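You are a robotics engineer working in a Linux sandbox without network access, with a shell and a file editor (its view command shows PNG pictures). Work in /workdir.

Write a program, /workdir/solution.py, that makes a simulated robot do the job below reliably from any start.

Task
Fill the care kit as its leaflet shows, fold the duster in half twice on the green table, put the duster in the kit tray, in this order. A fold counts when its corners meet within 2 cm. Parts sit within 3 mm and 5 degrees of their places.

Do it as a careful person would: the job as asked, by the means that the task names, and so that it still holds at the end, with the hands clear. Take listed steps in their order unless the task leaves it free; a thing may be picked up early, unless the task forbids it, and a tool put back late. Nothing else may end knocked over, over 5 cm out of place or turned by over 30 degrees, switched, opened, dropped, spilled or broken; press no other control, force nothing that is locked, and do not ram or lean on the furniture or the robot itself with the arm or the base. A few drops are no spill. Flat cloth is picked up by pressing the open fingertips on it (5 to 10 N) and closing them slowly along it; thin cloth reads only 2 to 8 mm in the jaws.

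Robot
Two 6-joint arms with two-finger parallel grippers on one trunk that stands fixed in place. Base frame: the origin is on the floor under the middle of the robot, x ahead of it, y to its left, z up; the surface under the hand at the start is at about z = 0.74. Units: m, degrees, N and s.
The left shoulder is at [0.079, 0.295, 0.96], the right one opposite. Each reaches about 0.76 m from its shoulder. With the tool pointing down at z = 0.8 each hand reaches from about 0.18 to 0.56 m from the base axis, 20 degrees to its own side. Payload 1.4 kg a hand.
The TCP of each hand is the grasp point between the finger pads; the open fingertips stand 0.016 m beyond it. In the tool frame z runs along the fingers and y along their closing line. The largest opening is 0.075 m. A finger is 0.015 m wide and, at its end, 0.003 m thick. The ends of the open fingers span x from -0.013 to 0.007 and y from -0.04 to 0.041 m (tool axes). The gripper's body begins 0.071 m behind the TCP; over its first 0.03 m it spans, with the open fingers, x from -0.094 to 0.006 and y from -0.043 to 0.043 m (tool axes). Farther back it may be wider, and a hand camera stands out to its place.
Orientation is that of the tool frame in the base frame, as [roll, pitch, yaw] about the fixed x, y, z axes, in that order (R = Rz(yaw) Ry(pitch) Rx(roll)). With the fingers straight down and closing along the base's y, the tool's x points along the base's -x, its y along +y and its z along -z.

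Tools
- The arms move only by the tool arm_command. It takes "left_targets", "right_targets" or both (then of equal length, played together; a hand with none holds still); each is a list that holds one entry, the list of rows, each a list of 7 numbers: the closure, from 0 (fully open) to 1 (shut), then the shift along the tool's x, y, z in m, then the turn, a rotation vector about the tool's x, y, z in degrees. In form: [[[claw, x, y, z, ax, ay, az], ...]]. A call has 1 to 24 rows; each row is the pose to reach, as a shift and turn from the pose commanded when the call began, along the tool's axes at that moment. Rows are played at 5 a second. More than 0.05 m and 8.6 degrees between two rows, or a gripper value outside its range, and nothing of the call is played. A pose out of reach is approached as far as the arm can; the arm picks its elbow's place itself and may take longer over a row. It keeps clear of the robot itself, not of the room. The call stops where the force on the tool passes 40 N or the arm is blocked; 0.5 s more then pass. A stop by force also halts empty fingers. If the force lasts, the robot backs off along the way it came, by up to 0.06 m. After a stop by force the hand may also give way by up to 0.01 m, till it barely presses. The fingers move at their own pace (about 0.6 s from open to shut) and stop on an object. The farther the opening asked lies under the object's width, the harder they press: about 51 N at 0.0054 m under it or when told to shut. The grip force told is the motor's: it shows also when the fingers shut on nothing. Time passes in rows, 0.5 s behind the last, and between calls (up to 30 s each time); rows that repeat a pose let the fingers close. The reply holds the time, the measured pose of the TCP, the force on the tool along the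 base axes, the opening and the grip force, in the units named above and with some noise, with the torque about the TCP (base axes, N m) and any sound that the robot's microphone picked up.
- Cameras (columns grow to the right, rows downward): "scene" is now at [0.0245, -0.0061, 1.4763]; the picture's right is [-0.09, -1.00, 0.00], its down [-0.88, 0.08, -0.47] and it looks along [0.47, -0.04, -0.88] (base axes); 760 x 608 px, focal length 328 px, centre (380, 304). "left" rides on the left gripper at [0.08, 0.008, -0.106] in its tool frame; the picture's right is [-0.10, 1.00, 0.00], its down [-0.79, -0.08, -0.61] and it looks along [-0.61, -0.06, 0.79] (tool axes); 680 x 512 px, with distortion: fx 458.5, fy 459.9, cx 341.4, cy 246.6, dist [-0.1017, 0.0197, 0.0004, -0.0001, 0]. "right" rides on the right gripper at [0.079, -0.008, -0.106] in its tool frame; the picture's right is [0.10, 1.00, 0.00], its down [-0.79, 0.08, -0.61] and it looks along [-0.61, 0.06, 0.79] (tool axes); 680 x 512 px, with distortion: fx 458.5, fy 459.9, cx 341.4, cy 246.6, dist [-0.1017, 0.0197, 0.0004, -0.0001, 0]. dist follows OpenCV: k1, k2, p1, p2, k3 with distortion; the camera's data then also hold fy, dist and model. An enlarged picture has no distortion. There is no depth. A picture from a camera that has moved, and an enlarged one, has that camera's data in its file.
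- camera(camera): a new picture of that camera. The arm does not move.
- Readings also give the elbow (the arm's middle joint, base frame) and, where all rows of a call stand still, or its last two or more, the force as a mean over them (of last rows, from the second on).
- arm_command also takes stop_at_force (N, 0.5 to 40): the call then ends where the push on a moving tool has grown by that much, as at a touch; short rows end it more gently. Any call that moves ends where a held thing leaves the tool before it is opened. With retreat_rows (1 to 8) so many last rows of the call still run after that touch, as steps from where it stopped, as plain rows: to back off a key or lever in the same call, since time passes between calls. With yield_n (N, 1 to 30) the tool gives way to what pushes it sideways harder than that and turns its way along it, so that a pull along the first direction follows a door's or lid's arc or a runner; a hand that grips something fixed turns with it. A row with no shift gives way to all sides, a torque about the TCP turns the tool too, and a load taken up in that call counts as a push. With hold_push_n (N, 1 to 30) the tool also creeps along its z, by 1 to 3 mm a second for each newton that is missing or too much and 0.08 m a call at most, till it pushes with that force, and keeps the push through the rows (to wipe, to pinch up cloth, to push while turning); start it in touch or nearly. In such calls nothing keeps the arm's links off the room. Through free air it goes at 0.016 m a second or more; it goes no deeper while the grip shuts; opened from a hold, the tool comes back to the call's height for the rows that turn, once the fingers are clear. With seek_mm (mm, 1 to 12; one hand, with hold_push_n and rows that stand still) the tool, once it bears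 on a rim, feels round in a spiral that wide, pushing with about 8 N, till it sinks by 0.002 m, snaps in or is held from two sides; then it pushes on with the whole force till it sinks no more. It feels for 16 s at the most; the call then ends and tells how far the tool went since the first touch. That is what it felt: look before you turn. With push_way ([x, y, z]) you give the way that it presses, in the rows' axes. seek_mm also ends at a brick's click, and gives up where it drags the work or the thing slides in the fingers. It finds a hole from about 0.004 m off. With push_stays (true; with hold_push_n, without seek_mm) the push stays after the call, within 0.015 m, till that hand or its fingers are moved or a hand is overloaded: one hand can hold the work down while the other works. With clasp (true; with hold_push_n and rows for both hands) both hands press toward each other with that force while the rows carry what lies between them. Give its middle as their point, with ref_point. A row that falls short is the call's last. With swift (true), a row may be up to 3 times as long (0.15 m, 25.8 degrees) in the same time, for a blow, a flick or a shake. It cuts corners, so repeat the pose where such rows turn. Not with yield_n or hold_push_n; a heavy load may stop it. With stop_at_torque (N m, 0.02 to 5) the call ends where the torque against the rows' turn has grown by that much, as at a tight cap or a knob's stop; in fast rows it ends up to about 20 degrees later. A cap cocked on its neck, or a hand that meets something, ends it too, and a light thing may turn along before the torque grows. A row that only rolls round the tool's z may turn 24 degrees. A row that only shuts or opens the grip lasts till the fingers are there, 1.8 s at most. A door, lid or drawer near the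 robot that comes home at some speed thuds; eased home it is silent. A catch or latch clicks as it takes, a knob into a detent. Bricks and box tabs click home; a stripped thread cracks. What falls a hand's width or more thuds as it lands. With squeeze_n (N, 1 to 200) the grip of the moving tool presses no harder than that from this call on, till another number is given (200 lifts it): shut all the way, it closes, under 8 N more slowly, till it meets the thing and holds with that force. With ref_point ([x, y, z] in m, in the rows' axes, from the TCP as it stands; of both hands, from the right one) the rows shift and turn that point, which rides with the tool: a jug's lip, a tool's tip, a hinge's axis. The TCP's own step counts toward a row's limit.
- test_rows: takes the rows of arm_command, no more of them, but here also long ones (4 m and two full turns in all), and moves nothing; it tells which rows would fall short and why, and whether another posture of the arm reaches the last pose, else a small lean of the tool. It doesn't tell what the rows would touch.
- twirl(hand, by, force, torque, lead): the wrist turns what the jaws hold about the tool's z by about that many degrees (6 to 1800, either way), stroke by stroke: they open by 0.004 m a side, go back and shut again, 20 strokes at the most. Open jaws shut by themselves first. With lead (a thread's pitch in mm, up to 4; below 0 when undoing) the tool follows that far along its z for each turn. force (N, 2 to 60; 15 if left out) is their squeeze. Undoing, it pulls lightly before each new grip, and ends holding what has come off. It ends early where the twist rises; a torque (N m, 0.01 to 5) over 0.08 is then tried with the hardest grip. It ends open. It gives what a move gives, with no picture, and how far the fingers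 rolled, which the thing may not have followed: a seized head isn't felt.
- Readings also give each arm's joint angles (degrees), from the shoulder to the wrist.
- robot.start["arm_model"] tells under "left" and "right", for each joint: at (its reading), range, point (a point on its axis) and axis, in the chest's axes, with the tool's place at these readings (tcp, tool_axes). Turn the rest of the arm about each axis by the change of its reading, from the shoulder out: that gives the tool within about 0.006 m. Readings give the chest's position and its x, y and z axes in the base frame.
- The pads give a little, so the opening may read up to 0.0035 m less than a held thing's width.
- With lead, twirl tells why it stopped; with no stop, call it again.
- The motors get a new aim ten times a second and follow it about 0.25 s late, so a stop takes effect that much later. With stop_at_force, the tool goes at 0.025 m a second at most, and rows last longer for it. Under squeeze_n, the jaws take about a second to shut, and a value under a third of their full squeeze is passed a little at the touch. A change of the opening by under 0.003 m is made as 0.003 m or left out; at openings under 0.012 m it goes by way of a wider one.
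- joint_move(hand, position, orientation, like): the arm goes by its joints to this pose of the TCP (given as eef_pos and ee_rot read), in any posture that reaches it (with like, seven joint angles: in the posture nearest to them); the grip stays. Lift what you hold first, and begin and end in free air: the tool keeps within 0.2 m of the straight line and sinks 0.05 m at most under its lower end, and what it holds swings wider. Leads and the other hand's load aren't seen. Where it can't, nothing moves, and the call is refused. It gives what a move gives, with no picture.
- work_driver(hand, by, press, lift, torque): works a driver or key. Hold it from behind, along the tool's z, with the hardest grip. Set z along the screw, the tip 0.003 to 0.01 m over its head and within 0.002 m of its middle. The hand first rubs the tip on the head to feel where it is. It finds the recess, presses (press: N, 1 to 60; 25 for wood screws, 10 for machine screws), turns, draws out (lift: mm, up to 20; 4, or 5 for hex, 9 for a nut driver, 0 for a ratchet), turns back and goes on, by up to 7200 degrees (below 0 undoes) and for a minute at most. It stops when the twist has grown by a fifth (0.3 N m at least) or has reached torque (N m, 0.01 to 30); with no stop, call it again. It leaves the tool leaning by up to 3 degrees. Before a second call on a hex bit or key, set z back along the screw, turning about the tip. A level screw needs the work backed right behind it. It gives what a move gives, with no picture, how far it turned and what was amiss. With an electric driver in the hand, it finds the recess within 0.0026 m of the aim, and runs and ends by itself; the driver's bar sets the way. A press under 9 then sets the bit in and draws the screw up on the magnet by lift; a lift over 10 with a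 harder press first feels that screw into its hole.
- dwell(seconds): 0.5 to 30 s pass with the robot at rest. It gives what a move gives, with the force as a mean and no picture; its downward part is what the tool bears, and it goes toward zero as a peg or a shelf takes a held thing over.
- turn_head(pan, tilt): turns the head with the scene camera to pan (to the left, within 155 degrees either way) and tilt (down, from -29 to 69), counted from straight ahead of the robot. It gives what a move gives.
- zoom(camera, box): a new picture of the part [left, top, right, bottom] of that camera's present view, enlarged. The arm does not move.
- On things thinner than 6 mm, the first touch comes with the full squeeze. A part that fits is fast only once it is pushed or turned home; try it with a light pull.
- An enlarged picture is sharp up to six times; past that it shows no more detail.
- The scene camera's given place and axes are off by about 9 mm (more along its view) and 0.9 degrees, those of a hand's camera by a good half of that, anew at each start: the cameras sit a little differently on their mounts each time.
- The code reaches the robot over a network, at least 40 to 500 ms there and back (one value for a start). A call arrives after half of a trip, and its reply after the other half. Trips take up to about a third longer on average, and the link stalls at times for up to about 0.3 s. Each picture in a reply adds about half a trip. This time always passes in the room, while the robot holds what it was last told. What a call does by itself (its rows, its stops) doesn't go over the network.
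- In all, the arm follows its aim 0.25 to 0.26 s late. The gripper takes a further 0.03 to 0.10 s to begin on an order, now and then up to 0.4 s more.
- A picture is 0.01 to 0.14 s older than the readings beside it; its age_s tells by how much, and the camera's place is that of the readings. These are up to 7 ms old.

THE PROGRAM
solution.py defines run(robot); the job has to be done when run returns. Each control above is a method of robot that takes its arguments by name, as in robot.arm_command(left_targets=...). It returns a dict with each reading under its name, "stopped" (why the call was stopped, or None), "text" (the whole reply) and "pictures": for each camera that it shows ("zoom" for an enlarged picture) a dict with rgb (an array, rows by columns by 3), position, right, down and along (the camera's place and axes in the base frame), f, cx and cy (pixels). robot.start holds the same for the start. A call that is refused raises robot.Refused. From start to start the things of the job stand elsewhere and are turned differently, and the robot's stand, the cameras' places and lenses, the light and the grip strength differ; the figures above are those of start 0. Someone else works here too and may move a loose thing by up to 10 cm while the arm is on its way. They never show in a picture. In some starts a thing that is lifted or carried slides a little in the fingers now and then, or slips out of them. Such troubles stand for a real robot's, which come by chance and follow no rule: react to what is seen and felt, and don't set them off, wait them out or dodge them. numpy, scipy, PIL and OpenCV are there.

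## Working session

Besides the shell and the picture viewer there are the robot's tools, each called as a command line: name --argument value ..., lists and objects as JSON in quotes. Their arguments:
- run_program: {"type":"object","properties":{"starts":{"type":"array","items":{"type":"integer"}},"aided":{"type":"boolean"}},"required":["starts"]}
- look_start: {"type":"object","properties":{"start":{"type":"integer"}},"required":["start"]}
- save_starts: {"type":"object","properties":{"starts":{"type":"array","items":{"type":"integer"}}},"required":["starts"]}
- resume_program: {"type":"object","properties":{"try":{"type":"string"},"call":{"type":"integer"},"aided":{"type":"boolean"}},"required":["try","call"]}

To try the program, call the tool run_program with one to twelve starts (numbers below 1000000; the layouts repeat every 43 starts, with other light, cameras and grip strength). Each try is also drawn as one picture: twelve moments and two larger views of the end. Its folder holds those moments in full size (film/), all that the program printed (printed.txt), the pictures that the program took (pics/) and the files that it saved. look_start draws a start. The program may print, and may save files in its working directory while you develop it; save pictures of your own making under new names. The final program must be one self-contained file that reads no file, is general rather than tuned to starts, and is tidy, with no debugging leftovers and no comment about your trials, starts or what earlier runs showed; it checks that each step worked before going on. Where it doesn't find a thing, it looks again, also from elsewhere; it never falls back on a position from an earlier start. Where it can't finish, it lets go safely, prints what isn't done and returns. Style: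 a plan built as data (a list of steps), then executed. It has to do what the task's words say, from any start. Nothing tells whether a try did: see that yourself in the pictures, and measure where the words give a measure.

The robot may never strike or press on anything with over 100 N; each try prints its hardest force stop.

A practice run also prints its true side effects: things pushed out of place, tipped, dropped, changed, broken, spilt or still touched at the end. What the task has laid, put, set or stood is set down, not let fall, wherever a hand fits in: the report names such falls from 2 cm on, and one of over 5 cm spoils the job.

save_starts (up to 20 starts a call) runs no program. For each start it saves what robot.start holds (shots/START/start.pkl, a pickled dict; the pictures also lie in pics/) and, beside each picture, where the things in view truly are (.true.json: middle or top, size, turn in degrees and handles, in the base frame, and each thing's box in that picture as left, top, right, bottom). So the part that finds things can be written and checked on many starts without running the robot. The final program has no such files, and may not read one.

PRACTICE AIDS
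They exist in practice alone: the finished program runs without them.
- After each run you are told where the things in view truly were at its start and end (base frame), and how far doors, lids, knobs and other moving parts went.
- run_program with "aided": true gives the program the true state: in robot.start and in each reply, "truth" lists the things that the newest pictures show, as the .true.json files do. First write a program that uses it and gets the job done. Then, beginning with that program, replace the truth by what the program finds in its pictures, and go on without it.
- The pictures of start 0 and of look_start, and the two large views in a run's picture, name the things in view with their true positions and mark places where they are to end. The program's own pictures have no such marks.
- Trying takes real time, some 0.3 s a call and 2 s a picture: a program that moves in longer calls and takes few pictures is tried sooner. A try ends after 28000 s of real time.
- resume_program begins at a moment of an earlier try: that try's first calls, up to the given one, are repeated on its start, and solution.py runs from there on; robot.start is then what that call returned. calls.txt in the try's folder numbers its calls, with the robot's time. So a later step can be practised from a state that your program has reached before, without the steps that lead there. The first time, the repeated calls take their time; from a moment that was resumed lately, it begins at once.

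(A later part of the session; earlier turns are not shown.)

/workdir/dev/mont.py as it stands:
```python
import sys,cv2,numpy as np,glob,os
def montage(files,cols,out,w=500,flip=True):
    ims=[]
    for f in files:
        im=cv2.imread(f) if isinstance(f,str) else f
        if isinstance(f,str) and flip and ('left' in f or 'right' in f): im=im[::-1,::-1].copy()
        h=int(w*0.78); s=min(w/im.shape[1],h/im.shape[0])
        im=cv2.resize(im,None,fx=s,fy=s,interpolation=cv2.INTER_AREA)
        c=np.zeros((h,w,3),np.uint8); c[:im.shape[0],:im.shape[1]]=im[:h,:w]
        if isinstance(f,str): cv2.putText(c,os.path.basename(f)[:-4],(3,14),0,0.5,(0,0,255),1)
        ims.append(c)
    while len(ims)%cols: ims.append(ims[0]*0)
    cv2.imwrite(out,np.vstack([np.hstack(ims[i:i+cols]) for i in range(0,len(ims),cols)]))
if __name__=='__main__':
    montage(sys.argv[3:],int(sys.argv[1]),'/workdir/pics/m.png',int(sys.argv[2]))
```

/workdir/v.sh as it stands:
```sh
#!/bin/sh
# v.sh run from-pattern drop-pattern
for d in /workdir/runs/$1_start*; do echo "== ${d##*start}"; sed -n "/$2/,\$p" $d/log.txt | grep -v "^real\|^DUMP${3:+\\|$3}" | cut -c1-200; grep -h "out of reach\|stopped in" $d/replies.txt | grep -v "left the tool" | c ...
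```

```bash
cd /workdir && ./v.sh 036 "fold1" | cut -c1-190 | head -90; grep -n "def spread" dev/*.py | head -5; cat dev/yr.py | cut -c1-330
```

```text
== 0
fold1 [[470, 198, 1], [466, -125, 1], [467, -126, 2], [466, 188, 2]] top 0.756 open 0.53
GAPS [3.8, 10.1] [-1.0, 1.0]
 spinplan [[(66, 22), (66, 22)], [(66, 22), (66, 22)], [(66, 22), (66, 22)]]
 spun None [1.1, -1.1] [[3.1, 0.7, 0.9], [-0.9, 1.8, -1.0]]
turned [[252, 90, 1], [574, 67, 1], [578, 67, 2], [260, 83, 2]] top 0.757 open 0.52
GAPS [-7.1, 6.9] [-4.0, -0.1] angle -3 len 322.2
VAR {} {}
turned [[252, 90, 1], [574, 67, 1], [578, 67, 2], [260, 83, 2]] top 0.757 open 0.52
 pressed [[5.8, 5.4, -0.8], [4.7, -5.4, 0.5]] shut [[13.2, 10.6, -1.7], [13.7, -11.7, -0.4]] [0.0088, 0.002]
pinched [[283, 68, 13], [573, 68, 1], [575, 70, 2], [282, 61, 21]] top 0.761 open 0.47
 gath [31.8, -1.1, -3.2, 23.8]
over [[367, 73, 98], [447, 85, 1], [446, 88, 1], [369, 65, 103]] top 0.848 open 0.28
  over SPREAD 129.8 far T-B [-1.1, 3.0] held T-B [2.1, -8.0] held-far [-78.2, -17.8]
 aim [130.7, 15.6, 0.0] side 0.9
laid [[419, 93, 21], [456, 81, 1], [455, 84, 1], [423, 85, 27]] top 0.79 open 0.26
  laid SPREAD 42.9 far T-B [-1.1, 3.0] held T-B [3.1, -7.9] held-far [-34.1, 5.9]
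open [[460, 93, 9], [466, 78, 1], [465, 82, 2], [490, 74, 1]] top 0.788 open 0.27
  open SPREAD 36.1 far T-B [-1.1, 4.0] held T-B [29.3, -19.5] held-far [9.9, 3.2]
fold2 [[486, 112, 3], [476, 85, 1], [475, 87, 1], [504, 104, 1]] top 0.763 open 0.3
  END SPREAD 34.7 far T-B [-1.1, 3.0] held T-B [18.1, -7.7] held-far [20.1, 21.8]
before [[486, 112, 3], [476, 85, 1], [475, 87, 1], [504, 104, 1]] top 0.763 open 0.3
 in [-0.3, -2.5, -0.7] None
scooped [[485, 114, 3], [476, 87, 1], [474, 90, 1], [504, 106, 1]] top 0.763 open 0.29
 w 0.0018 moved [-0.3, 2.2]
  scooped SPREAD 34.7 far T-B [-1.1, 4.0] held T-B [19.1, -7.7] held-far [19.6, 21.3]
 room [131, 63, -18, 48, 66, 93, 85, 79]
hang [[381, -214, 45], [309, -189, 6], [326, -179, 6], [375, -225, 40]] top 0.968 open 0.13
 hang [[33.0, -12.2, 20.7], [-38.5, 12.6, -18.3], [-21.6, 22.9, -18.3], [27.1, -23.3, 15.7]]
put [[444, -184, 6], [317, -187, 6], [343, -180, 6], [396, -221, 6]] top 0.795 open 0.24
  put SPREAD 127.0 far T-B [25.9, 7.4] held T-B [-48.4, -36.8] held-far [89.8, -19.0]
final [[445, -184, 6], [317, -187, 6], [344, -180, 6], [396, -221, 6]] top 0.794 open 0.25
  TRAY SPREAD 128.0 far T-B [26.9, 7.5] held T-B [-49.4, -36.8] held-far [89.8, -19.0]
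right hand out of reach, approached as far as the arm can: row 17 (row 17: joint 4 at its end (1 is at the shoulder); short by 0.0
== 20
fold1 [[466, 179, 1], [467, -145, 1], [468, -148, 2], [464, 171, 2]] top 0.757 open 0.53
GAPS [2.0, 8.0] [-1.0, 3.0]
 spinplan [[(66, 22), (66, 22)], [(66, 22), (66, 22)], [(66, 22), (49, 22)]]
 spun None [1.3, 0.2] [[4.1, -1.0, 1.0], [-0.2, 1.4, -0.1]]
turned [[251, 84, 1], [573, 65, 1], [578, 67, 2], [257, 81, 2]] top 0.756 open 0.53
GAPS [-6.0, 3.0] [-5.0, -2.0] angle -3 len 322.4
VAR {'sweep': 'direct', 'ts': 15, 'zs': 0.008} {'pin': True, 'gap': -0.001}
turned [[251, 84, 1], [573, 65, 1], [578, 67, 2], [257, 81, 2]] top 0.756 open 0.53
 pressed [[3.9, 7.5, 0.6], [6.5, -8.3, 1.4]] shut [[8.9, 15.9, -0.6], [13.3, -16.0, 1.5]] [0.0036, 0.0023]
pinched [[282, 68, 1], [569, 62, 1], [572, 64, 2], [282, 61, 1]] top 0.769 open 0.46
 gath [31.7, -3.9, -5.9, 25.9]
over [[360, 72, 92], [443, 59, 1], [443, 64, 1], [360, 66, 92]] top 0.852 open 0.26
  over SPREAD 123.9 far T-B [0.0, 5.0] held T-B [-0.0, -6.0] held-far [-83.0, 7.9]
 aim [131.8, -9.4, 0.0] side 10.2
laid [[413, 67, 8], [443, 59, 1], [443, 64, 1], [414, 60, 7]] top 0.772 open 0.25
  laid SPREAD 31.8 far T-B [0.0, 5.0] held T-B [1.0, -7.0] held-far [-29.5, 2.1]
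fold2 [[527, 59, 8], [512, 60, 1], [512, 65, 1], [532, 66, 11]] top 0.788 open 0.27
  END SPREAD 23.2 far T-B [0.0, 5.0] held T-B [5.0, 7.0] held-far [17.5, -0.1]
before [[527, 59, 8], [512, 60, 1], [512, 65, 1], [532, 66, 11]] top 0.788 open 0.27
 in [2.5, -7.3, -0.7] None
scooped [[525, 62, 7], [511, 62, 1], [511, 67, 1], [532, 68, 11]] top 0.787 open 0.26
 w 0.0441 moved [-1.0, 2.3]
  scooped SPREAD 24.0 far T-B [0.0, 5.0] held T-B [7.0, 6.0] held-far [17.5, 0.4]
 room [64, 9, -63, 41, 59, 83, 73, 66]
hang [[525, 64, 7], [511, 62, 1], [511, 67, 1], [531, 69, 11]] top 0.781 open 0.28
 hang [[5.5, -1.5, 2.0], [-8.5, -3.5, -4.0], [-8.5, 1.5, -4.0], [11.5, 3.4, 6.0]]
put [[525, 64, 7], [511, 62, 1], [511, 67, 1], [531, 69, 11]] top 0.781 open 0.28
  put SPREAD 23.4 far T-B [0.0, 5.0] held T-B [6.0, 5.0] held-far [17.0, 1.9]
final [[525, 64, 7], [511, 62, 1], [511, 67, 1], [531, 69, 11]] top 0.781 open 0.28
  TRAY SPREAD 23.4 far T-B [0.0, 5.0] held T-B [6.0, 5.0] held-far [17.0, 1.9]
stopped in row 2 (right hand): the force on the tool passed its limit at 40 N (the readings are from after the stop); the commande
right hand out of reach, approached as far as the arm can: row 12 (row 12: the arm can't take that pose from this posture; short b
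right hand out of reach, approached as far as the arm can: row 2 (row 2: joint 4 at its end (1 is at the shoulder); short by 0.021
== 26
fold1 [[360, -90, 1], [281, -306, 29], [275, -326, 29], [363, -107, 2]] top 0.804 open 0.4
GAPS [-3.2, 17.0] [5.8, 20.1]
 spinplan [[(57, 22), (-3, 22)], [(14, 22), (66, 22)], [(66, 22), (50, 22)]]
 spun None [14.0, 27.5] [[5.4, -16.1, -0.4], [-11.8, -8.8, 15.0]]
turned [[300, 108, 1], [356, -33, 18], [346, -54, 6], [314, 106, 2]] top 0.806 open 0.3
GAPS [-14.0, 1.8] [9.8, 21.1] angle -73 len 152.3
VAR {'sweep': 'direct', 'ts': 0} {'reach': 0.035}
turned [[300, 108, 1], [356, -33, 18], [346, -54, 6], [314, 106, 2]] top 0.806 open 0.3
 pressed [[5.5, 10.0, -0.4], [0.7, -1.2, -0.5]] shut [[5.3, 15.9, -0.8], [11.7, -5.3, -1.4]] [0.0016, 0.0018]
pinched [[322, 98, 0], [357, -33, 18], [346, -54, 6], [327, 94, 2]] top 0.787 open 0.27
 gath [24.1, 0.9, 0.0, 17.2]
over [[392, 52, 90], [356, -37, 18], [345, -57, 6], [404, 48, 93]] top 0.85 open 0.18
  over SPREAD 148.3 far T-B [-10.8, -20.1] held T-B [12.0, -3.9] held-far [47.5, 96.5]
 aim [-18.4, -130.1, 0.0] side 13.7
laid [[300, -33, 15], [356, -37, 18], [345, -58, 6], [314, -35, 15]] top 0.785 open 0.24
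  laid SPREAD 56.2 far T-B [-10.8, -21.1] held T-B [14.0, -1.8] held-far [-43.6, 13.0]
fold2 [[308, -18, 30], [385, -66, 16], [408, -85, 6], [311, -28, 13]] top 0.783 open 0.29
  END SPREAD 122.5 far T-B [23.2, -18.7] held T-B [3.1, -10.0] held-far [-86.6, 52.6]
before [[308, -18, 30], [385, -66, 16], [408, -85, 6], [311, -28, 13]] top 0.783 open 0.29
 in [4.8, 2.0, 2.2] None
scooped [[296, -10, 24], [382, -60, 17], [406, -79, 6], [304, -23, 13]] top 0.793 open 0.26
dev/x4.py:27:def spread(C): return mm(max(norm(p-q) for p in C for q in C))
dev/xc.py:8:def spread(C): return mm(max(norm(p-q) for p in C for q in C))
dev/xd.py:3:def spread(C): return mm(max(norm(p-q) for p in C for q in C))
dev/ya.py:4:def spread(C): return mm(max(norm(p-q) for p in C for q in C))
dev/za.py:3:def spread(C): return mm(max(norm(p-q) for p in C for q in C))
def soft(c,a,p,w,force,shut,step=0.,n=XX):
    c.grip([a],w); p=p.turned_about(p.outward(TIP),turned(np.cross(n,UP)*step/w)).shifted(UP*step/2)
    if norm(a.pose.at-p.at)>.08: c.travel(a,p.shifted(-p.axes[:,2]*.04),height=.84)
    low={a:p.shifted(UP*.005)}; c.move({a:[p.shifted(UP*.02),low[a]]},step=.012); c.settle(low)
    ws=[w]*7+list(np.linspace(w,shut,int((w-shut)/.0036)+1)[1:])+[shut]*3
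    c.play({a:[(a.reading,x) for x in ws]},limp=True,hold_push_n=force,push_way=down(c,[a])); return p
def probe(c,a,p,w,force,shut,tag,step=0.,n=XX,idx=[0,3],up=.06):
    M=p.outward(TIP); C=cloth(c,'_b'+tag,M,.2); soft(c,a,p,w,force,shut,step,n); P=a.pose; got=(mm(a.width),round(a.squeeze)); peek(c,a,'j'+tag)
    c.move({a:[P.shifted(UP*.02),P.shifted(UP*up+n*.02)]},step=.015,limp=True); D=cloth(c,'_u'+tag,M,.2); got2=(mm(a.width),round(a.squeeze))
    c.move({a:[P.shifted(UP*.02),P.shifted(UP*.005)]},step=.012,limp=True); c.grip([a],.045,6,limp=True); lift(c,a,UP*.03); peek(c,a,'o'+tag,BOX); lift(c,a,UP*.04+Y*.09*a.side)
    E=cloth(c,'_e'+tag,M,.12); print(' ',tag,'shut',mm(shut),got,got2,'lifted z',ints(D[idx,2]-.74),'after',ints((E-C)[idx]),'top',c.top); return E
def experiment(robot):
    c,s=ready(robot); Lf=c.left
    if s in(0,8):
        c.survey_duster(); K=duster_corners(c.rim); n=unit(flat(K[3]-K[0])); u=np.cross(UP,n); O=at_height(K[0],TABLE_Z); shut=0 if s==0 else .002
        probe(c,Lf,upright(c,Lf,at_height(K.mean(0),TABLE_Z)+u*.13,u,16),.037,6,shut,'mid',n=n,idx=[0])
        c.park(Lf); c.survey_duster(); K=duster_corners(c.rim); O=at_height(K[0],TABLE_Z)
        probe(c,Lf,upright(c,Lf,O+n*.022-u*.015,u,16),.037,6,shut,'cor',n=n,idx=[0])
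        c.park(Lf); c.survey_duster(); K=duster_corners(c.rim); O=at_height(K[1],TABLE_Z)
        probe(c,c.right,upright(c,c.right,O+n*.033+u*.015,u,16),.037,6,shut,'cor2',n=n,idx=[1]); return
    fold1(c); C=spin(c,1)
    for k,shut in enumerate({10:(.009,.006,.004,0),14:(.007,.005,.003,0),28:(.005,.004,0),29:(.004,.005,0)}[s]):
        c.park(Lf); Cl,O,n,u=near_end(c); probe(c,Lf,upright(c,Lf,O+n*(.0135)-u*.016,u,16),.041,8,shut,str(k),.0005,n)
```

```bash
cd /workdir && ./v.sh 058 "spun" | cut -c1-190 | head -70; ./v.sh 044 "spun" | cut -c1-190 | head -90
```

```text
== 0
== 10
spun None GAPS [3,-5] [5,1] angle -2
  0 shut 9.0 (7.8, 3) (7.4, 1) lifted z [54,56] after [[-4,-1,0],[-5,-2,5]] top 16
  1 shut 6.0 (6.7, 0) (6.3, 0) lifted z [60,63] after [[0,2,0],[-5,0,-4]] top 16
  2 shut 4.0 (4.4, 7) (4.4, 6) lifted z [57,59] after [[-6,5,2],[-7,1,3]] top 20
  3 shut 0.0 (3.3, 17) (3.0, 14) lifted z [57,62] after [[-1,3,0],[3,4,-4]] top 18
== 14
spun None GAPS [1,-5] [7,-1] angle -9
  0 shut 7.0 (6.7, 1) (6.7, 1) lifted z [50,55] after [[-9,0,0],[-7,0,2]] top 16
  1 shut 5.0 (5.3, 4) (5.3, 3) lifted z [56,62] after [[-3,0,0],[-3,-1,0]] top 16
  2 shut 3.0 (4.3, 14) (4.2, 14) lifted z [53,56] after [[-7,2,0],[-9,0,0]] top 16
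  3 shut 0.0 (3.2, 56) (3.2, 56) lifted z [53,57] after [[-1,1,0],[-7,0,0]] top 16
== 28
spun None GAPS [5,-4] [6,1] angle -4
  0 shut 5.0 (4.2, 0) (4.2, 0) lifted z [9,12] after [[-10,-5,6],[-15,-1,7]] top 16
  1 shut 4.0 (3.5, 3) (3.2, 1) lifted z [65,90] after [[9,3,2],[-11,-6,1]] top 16
  2 shut 0.0 (2.8, 23) (2.8, 22) lifted z [62,91] after [[-24,-9,-8],[-16,-4,5]] top 20
== 29
spun None GAPS [3,-5] [6,0] angle -3
  0 shut 4.0 (4.9, 8) (4.9, 8) lifted z [58,60] after [[16,0,2],[7,2,8]] top 20
  1 shut 5.0 (4.7, 1) (4.7, 2) lifted z [57,66] after [[-4,6,-1],[-4,3,-2]] top 22
  2 shut 0.0 (3.1, 57) (3.1, 56) lifted z [53,54] after [[0,3,0],[6,5,-3]] top 18
== 8
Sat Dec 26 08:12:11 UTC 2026
== 0
 spun None [1.7, -1.0] [[5.5, -0.9, 0.9], [0.1, 1.8, -1.1]]
turned [[274, 86, 1], [595, 67, 1], [600, 67, 2], [280, 82, 2]] top 0.757 open 0.51
GAPS [6.1, -3.9] [5.0, 0.1] angle -3 len 322.0
VAR {} {} {}
 shut [[5.3, 2.2, -0.4], [3.1, 0.2, -2.3]] [0.0018, 0.0047] None
_pinched [[294, 73, 1], [583, 71, 1], [583, 75, 1], [295, 76, 1]] top 0.756 open 0.48
 gath [21.0, -12.4, -17.7, 15.4] half 64.0
_dragged [[254, 24, 107], [493, 70, 1], [494, 74, 1], [300, 80, 161]] top 0.918 open 0.36
_flipped [[391, 40, 15], [492, 70, 1], [493, 74, 1], [458, 61, 10]] top 0.768 open 0.28
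  flipped SPREAD 107.8 vs B1: T2 [0.9, 4.0] T3 [-33.9, -8.6, 9.0] B0 [-100.5, -29.7, 14.0]
_rough [[471, 61, 4], [492, 70, 1], [493, 74, 1], [477, 59, 18]] top 0.766 open 0.28
  rough SPREAD 27.7 vs B1: T2 [0.9, 4.0] T3 [-14.8, -11.3, 17.0] B0 [-20.9, -8.4, 3.0]
 crease [-81.8, -83.2] half 54.4 far-crease 158.6 dir 4
 in [[1.9, 0.6, 1.1]] None
_half [[469, 63, 6], [490, 73, 1], [489, 77, 1], [472, 58, 21]] top 0.769 open 0.26
  half SPREAD 31.8 vs B1: T2 [-1.1, 4.0] T3 [-17.8, -14.3, 20.0] B0 [-20.8, -9.4, 5.0]
   moved [-2.1, 3.0]
 in [[-5.8, -7.2, -1.4]] None
_held [[489, 41, 6], [508, 57, 1], [507, 61, 1], [491, 35, 21]] top 0.771 open 0.26
  held SPREAD 36.5 vs B1: T2 [-1.1, 4.0] T3 [-16.6, -22.3, 20.0] B0 [-18.7, -16.3, 5.0]
   moved [16.2, -12.7] [0.0, 0.0025] [(30, 50, 22, 50), (30, 45, 22, 50)]
_hanga [[515, 14, 5], [491, 26, 1], [490, 29, 1], [488, 5, 3]] top 0.906 open 0.11
  hang z [-147.0, -151.0, -151.0, -149.0] x [2.8, -21.4, -22.5, -24.1]
  plan [(30, 40, 22, 40), (30, 25, 22, 25), (30, 10, 22, 10), (30, 10, 22, 10), (30, 10, 22, 10), (30, 25, 22, 25), (30, 40, 22, 40), (30, 45, 22, 45)]
_laida [[475, 26, 7], [497, 10, 1], [498, 13, 1], [488, -3, 14]] top 0.77 open 0.26
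  laida SPREAD 33.4 vs B1: T2 [0.9, 3.0] T3 [-8.8, -13.2, 13.0] B0 [-22.3, 16.6, 6.0]
_opena [[476, 27, 7], [497, 10, 1], [498, 13, 1], [488, -3, 14]] top 0.767 open 0.27
  opena SPREAD 33.1 vs B1: T2 [0.9, 3.0] T3 [-8.8, -13.2, 13.0] B0 [-21.3, 16.6, 6.0]
_again [[474, 26, 8], [497, 10, 1], [498, 13, 1], [487, -3, 13]] top 0.773 open 0.27
  again SPREAD 33.1 vs B1: T2 [0.9, 3.0] T3 [-9.8, -13.2, 12.0] B0 [-23.3, 16.6, 7.0]
 tray dy 10.0 rho 0
_hangt [[488, -244, 20], [453, -253, 6], [500, -258, 6], [486, -264, 17]] top 0.927 open 0.11
  hang z [-137.0, -151.0, -151.0, -140.0] x [16.0, -18.9, 28.2, 13.3]
  plan [(30, 40, 22, 40), (30, 25, 22, 25), (30, 10, 22, 10), (35, 35, 22, 10), (30, 40, 22, 10), (30, 25, 22, 25), (30, 40, 22, 25), (30, 40, 22, 20)]
_laidt [[450, -234, 6], [452, -256, 6], [498, -272, 6], [460, -273, 21]] top 0.784 open 0.24
  laidt SPREAD 61.1 vs B1: T2 [45.3, -16.2] T3 [7.3, -16.9, 15.0] B0 [-2.4, 22.0, 0.0]
_opent [[452, -232, 6], [453, -256, 6], [499, -271, 6], [462, -272, 20]] top 0.786 open 0.24
  opent SPREAD 61.0 vs B1: T2 [45.3, -15.2] T3 [8.3, -15.9, 14.0] B0 [-1.4, 24.0, 0.0]
_TRAY [[451, -232, 6], [453, -256, 6], [499, -271, 6], [462, -271, 20]] top 0.782 open 0.25
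  TRAY SPREAD 61.7 vs B1: T2 [45.3, -15.2] T3 [8.3, -14.9, 14.0] B0 [-2.4, 24.0, 0.0]
  at [66.2, 20.6, 1.0]
right hand out of reach, approached as far as the arm can: row 1 (row 1: joint 6 at its end (1 is at the shoulder); short by 0.006
== 10
 spun None [-0.5, -0.1] [[5.8, -0.6, -0.7], [0.4, 1.2, 0.3]]
turned [[294, 111, 1], [615, 95, 1], [619, 97, 2], [298, 107, 2]] top 0.756 open 0.52
GAPS [3.0, -4.0] [4.0, 2.0] angle -2 len 320.5
VAR {} {'pinned': False} {}
 shut [[2.6, 0.8, -2.3], [3.1, -0.1, -1.1]] [0.0044, 0.0022] None
_pinched [[312, 106, 1], [603, 95, 1], [603, 98, 2], [311, 108, 5]] top 0.761 open 0.47
 gath [17.2, -12.0, -16.0, 12.9] half 62.7
_dragged [[309, 106, 162], [498, 99, 1], [498, 102, 2], [307, 108, 168]] top 0.919 open 0.33
_flipped [[462, 95, 12], [498, 101, 1], [497, 105, 2], [464, 98, 18]] top 0.773 open 0.26
  flipped SPREAD 38.1 vs B1: T2 [-1.0, 4.0] T3 [-34.0, -3.2, 17.0] B0 [-36.0, -6.2, 11.0]
_rough [[489, 92, 16], [498, 101, 1], [497, 105, 2], [490, 96, 16]] top 0.769 open 0.27
  rough SPREAD 20.7 vs B1: T2 [-1.0, 4.0] T3 [-8.0, -5.1, 15.0] B0 [-8.9, -9.1, 15.0]
 crease [-80.1, -81.1] half 55.1 far-crease 158.5 dir 11
 in [[-0.3, 1.4, 0.1], [0.5, -4.0, 0.4]] None
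_held [[514, 97, 14], [529, 103, 1], [529, 105, 2], [517, 95, 17]] top 0.768 open 0.27
  held SPREAD 21.7 vs B1: T2 [-0.0, 2.0] T3 [-11.9, -8.1, 16.0] B0 [-15.0, -5.1, 13.0]
   moved [31.0, 1.2] [0.0019, 0.0026] [(30, 50, 22, 50), (30, 45, 22, 50)]
_hanga [[529, 70, 19], [494, 79, 1], [496, 78, 1], [514, 57, 6]] top 0.917 open 0.08
  hang z [-133.0, -151.0, -151.0, -146.0] x [16.8, -18.3, -16.3, 1.9]
  plan [(30, 40, 22, 40), (30, 25, 22, 25), (30, 10, 22, 10), (30, 10, 22, 10), (30, 10, 22, 10), (30, 25, 22, 25), (30, 40, 22, 40), (30, 45, 22, 45)]
_laida [[495, 61, 18], [451, 56, 0], [505, 49, 1], [502, 36, 27]] top 0.77 open 0.24
  laida SPREAD 61.1 vs B1: T2 [54.0, -6.6] T3 [51.1, -19.7, 27.0] B0 [44.0, 5.3, 18.0]
_opena [[496, 61, 17], [451, 56, 1], [505, 49, 1], [503, 36, 26]] top 0.77 open 0.25
  opena SPREAD 61.1 vs B1: T2 [54.0, -6.6] T3 [52.1, -19.7, 25.0] B0 [45.0, 5.3, 16.0]
_again [[497, 61, 17], [451, 56, 1], [505, 49, 1], [503, 36, 26]] top 0.773 open 0.25
  again SPREAD 61.1 vs B1: T2 [54.0, -6.6] T3 [52.1, -19.7, 25.0] B0 [46.0, 5.3, 16.0]
 tray dy 10.0 rho 0
_hangt [[544, -173, 22], [476, -188, 7], [526, -190, 6], [527, -207, 6]] top 0.923 open 0.1
  hang z [-135.0, -150.0, -151.0, -151.0] x [25.3, -42.6, 7.4, 7.5]
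  plan [(30, 40, 22, 40), (30, 25, 22, 25), (30, 10, 22, 10), (30, 40, 22, 10), (30, 35, 22, 10), (30, 25, 22, 25), (30, 40, 22, 40), (30, 45, 22, 35)]
_laidt [[513, -173, 7], [454, -200, 5], [528, -191, 6], [525, -207, 10]] top 0.78 open 0.26
  laidt SPREAD 75.4 vs B1: T2 [74.9, 8.5] T3 [71.1, -7.5, 5.0] B0 [59.8, 27.4, 2.0]
_opent [[516, -174, 7], [454, -200, 5], [528, -191, 6], [526, -207, 9]] top 0.777 open 0.26
  opent SPREAD 75.4 vs B1: T2 [74.9, 8.5] T3 [72.1, -7.5, 4.0] B0 [62.8, 26.4, 2.0]
_TRAY [[516, -174, 9], [454, -200, 5], [528, -191, 6], [526, -207, 9]] top 0.769 open 0.27
  TRAY SPREAD 75.4 vs B1: T2 [74.9, 8.5] T3 [72.1, -7.5, 4.0] B0 [62.8, 26.4, 4.0]
  at [19.5, 40.2, 0.0]
right hand out of reach, approached as far as the arm can: row 3 (row 3: joint 6 at its end (1 is at the shoulder); short by 0.011
== 14
 spun None [-1.1, -1.0] [[5.1, -0.6, -1.1], [1.8, 5.4, -1.8]]
turned [[333, 109, 1], [649, 92, 1], [655, 91, 1], [335, 105, 2]] top 0.756 open 0.52
GAPS [2.0, -4.0] [6.0, -1.0] angle -3 len 316.4
VAR {'a0': 0.004, 'w': 0.052, 'grip': 0.052} {} {}
 shut [[3.6, -2.3, -1.8], [1.6, 3.6, -2.1]] [0.0021, 0.0029] None
_pinched [[343, 107, 0], [640, 89, 1], [640, 91, 1], [352, 103, 2]] top 0.759 open 0.48
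 gath [10.1, -8.8, -15.0, 17.1] half 59.5
```

```bash
cd /workdir && sed -n '/GAPS/,$p' runs/064_start14/log.txt | grep -v "learn\|match" | cut -c1-200; cat runs/064_start14/tags.txt | tr '\n' ';'; python3 dev/pick.py 064 "14" 380 flipped fold2 hem bent relaid erased four hang side tray; cat dev/pick.py
```

```text
GAPS [-3,-6] [-1,-6]
spun GAPS [-6,-1] [-9,2] angle 4 at [522,-27]
   pinch [('[7,5,-2]', 1.9, 47)]
   pinch [('[-1,-5,-1]', 5.6, 10)]
  half 57.5 held [[-5,0,9],[0,-13,1]] far [198,-35] [1.6, 1.9]
  flipped top 40 S 51.1 flat 45.5 [[0,0,0],[-44,7,25],[-45,-7,17],[-16,-10,1]]
  fold2 top 39 S 30.0 flat 29.2 [[0,0,0],[-27,-11,7],[-22,-11,12],[-16,-10,1]]
  far moved [13,4]
  hem 0.0
  relaid top 39 S 29.5 flat 28.6 [[0,0,0],[-26,-12,7],[-20,-12,12],[-15,-9,0]]
  erased top 39 S 32.8 flat 31.8 [[0,0,0],[-28,-15,8],[0,-10,11],[-15,-9,0]]
   pinch [('[10,7,-3]', 2.5, 56)]
  hang top 313 S 280.9 flat 97.8 [[0,0,0],[-94,27,263],[-80,42,266],[-86,36,250]]
  tray top 49 S 140.5 flat 140.4 [[0,0,0],[11,-140,4],[35,-131,17],[22,-124,0]]
  open 0.25
real 550
fold1 5;turned 8;ahead 11;dragged 12;flipped 13;fold2 14;hem 15;bent 16;relaid 17;erased 18;four 19;hang 20;side 21;tray 22;import sys,re,os
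# pick.py RUN "starts" tags...  -> montage of the head zooms logged with these tags (+N: Nth picture after)
run,starts=sys.argv[1],sys.argv[2].split(); out=[]
for s in starts:
    d=f'/workdir/runs/{run}_start{s}'; idx=dict(l.split()[:2] for l in open(d+'/tags.txt')) if os.path.exists(d+'/tags.txt') else {}
    P=sorted(f for f in os.listdir(d+'/pics') if f.endswith('.png'))
    for t in sys.argv[4:]:
        m=re.match(r'(.*?)([+-]\d+)?$',t); n=idx.get(m[1])
        if n is None: out.append(f'{d}/pics/000_scene.png'); continue
        k=int(n)+2; out.append(f'{d}/pics/'+P[min(len(P)-1,k+int(m[2] or 0))])
os.system(f'python3 /workdir/dev/mont.py {len(sys.argv)-4} {sys.argv[3]} '+' '.join(out))
```

View /workdir/pics/m.png

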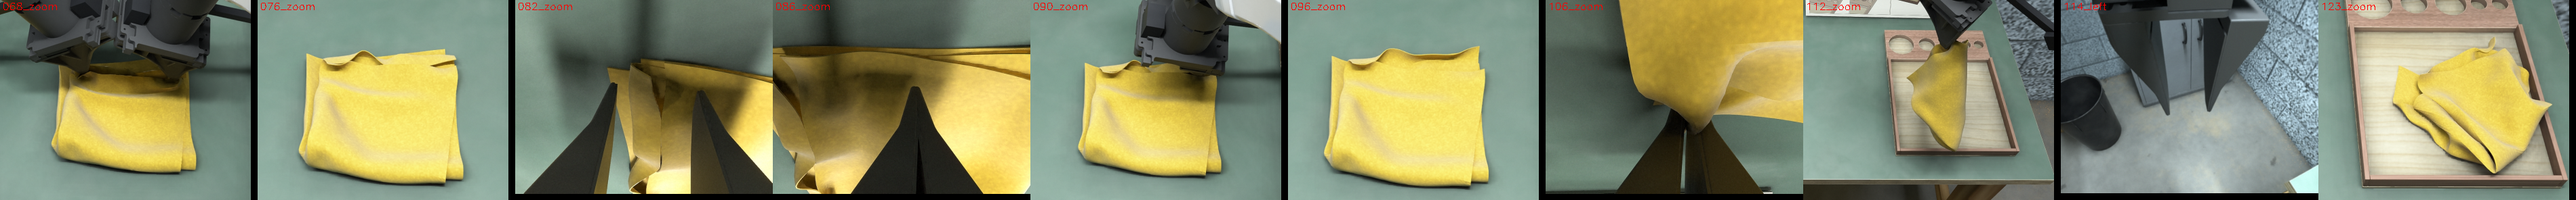

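```bash
cd /workdir && d=runs/064_start14/pics; python3 dev/mont.py 3 600 $d/076_zoom.png $d/082_zoom.png $d/086_zoom.png $d/096_zoom.png $d/112_zoom.png $d/123_zoom.png
```

```text
(no output)
```

View /workdir/pics/m.png

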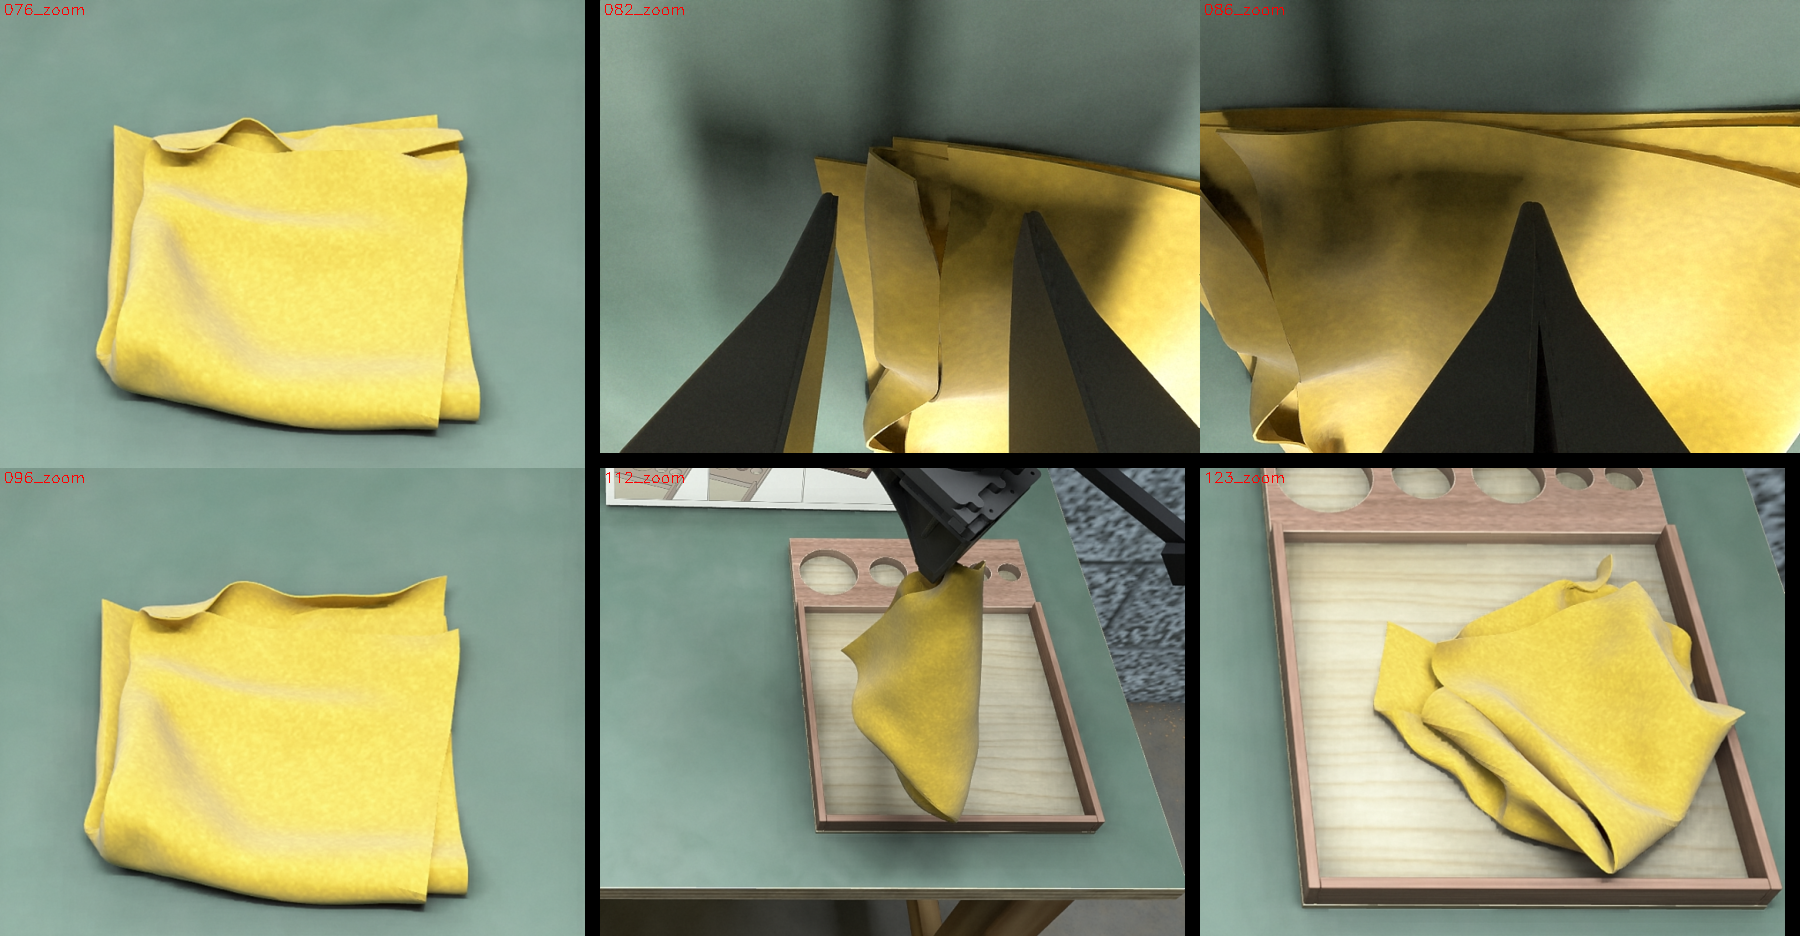

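```bash
cd /workdir && grep -h "shut" runs/058_start0/log.txt runs/058_start8/log.txt | cut -c1-200; python3 dev/pick.py 058 "0 8" 420 _emid ocor _ecor ocor2 _ecor2
```

```text
  mid shut 0.0 (1.8, 51) (1.8, 51) lifted z [1] after [[54,34,0]] top 22
  cor shut 0.0 (1.8, 51) (1.8, 51) lifted z [56] after [[16,-3,0]] top 29
  cor2 shut 0.0 (1.8, 31) (1.8, 31) lifted z [49] after [[0,-3,0]] top 16
  mid shut 2.0 (2.4, 3) (2.1, 3) lifted z [1] after [[66,34,0]] top 29
  cor shut 2.0 (2.7, 3) (2.4, 2) lifted z [57] after [[38,6,0]] top 27
  cor2 shut 2.0 (2.1, 4) (2.1, 4) lifted z [44] after [[-1,3,0]] top 25
```

View /workdir/pics/m.png

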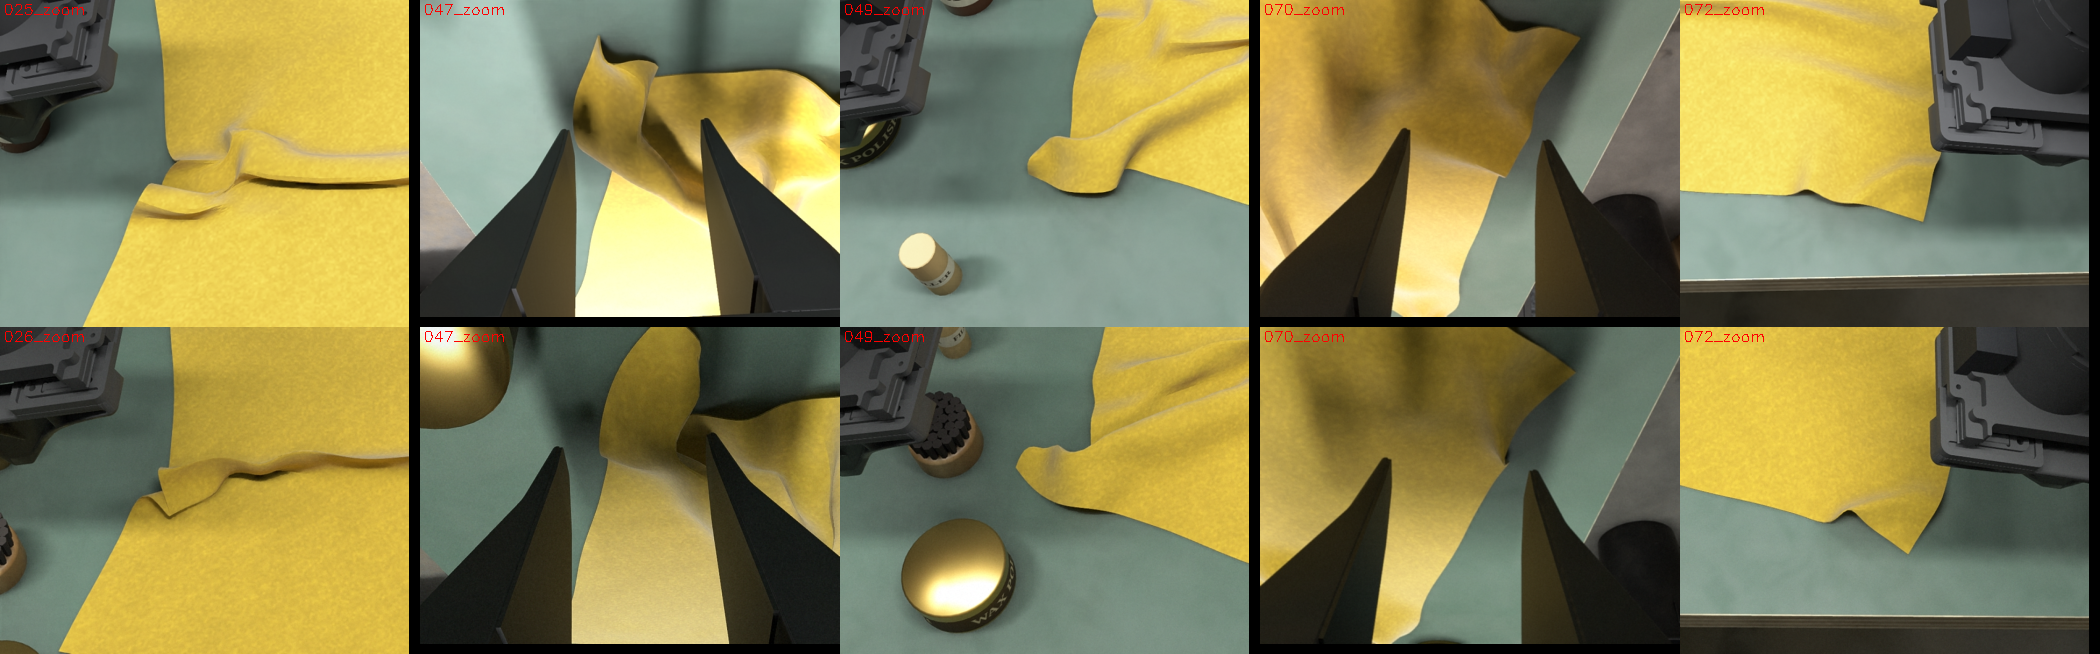

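```bash
cd /workdir && cat runs/057_start14/tags.txt | tr '\n' ';'; python3 dev/pick.py 057 "0 14 28 10" 480 h1 h2 _open _END
```

```text
start 3;fold1 4;_turned 7;r0 10;r1 11;r2 12;_tube 13;jaws 15;_both 16;_dragged 17;up 18;_laid 19;h1 20;h1r 21;_open 22;_END 23;
```

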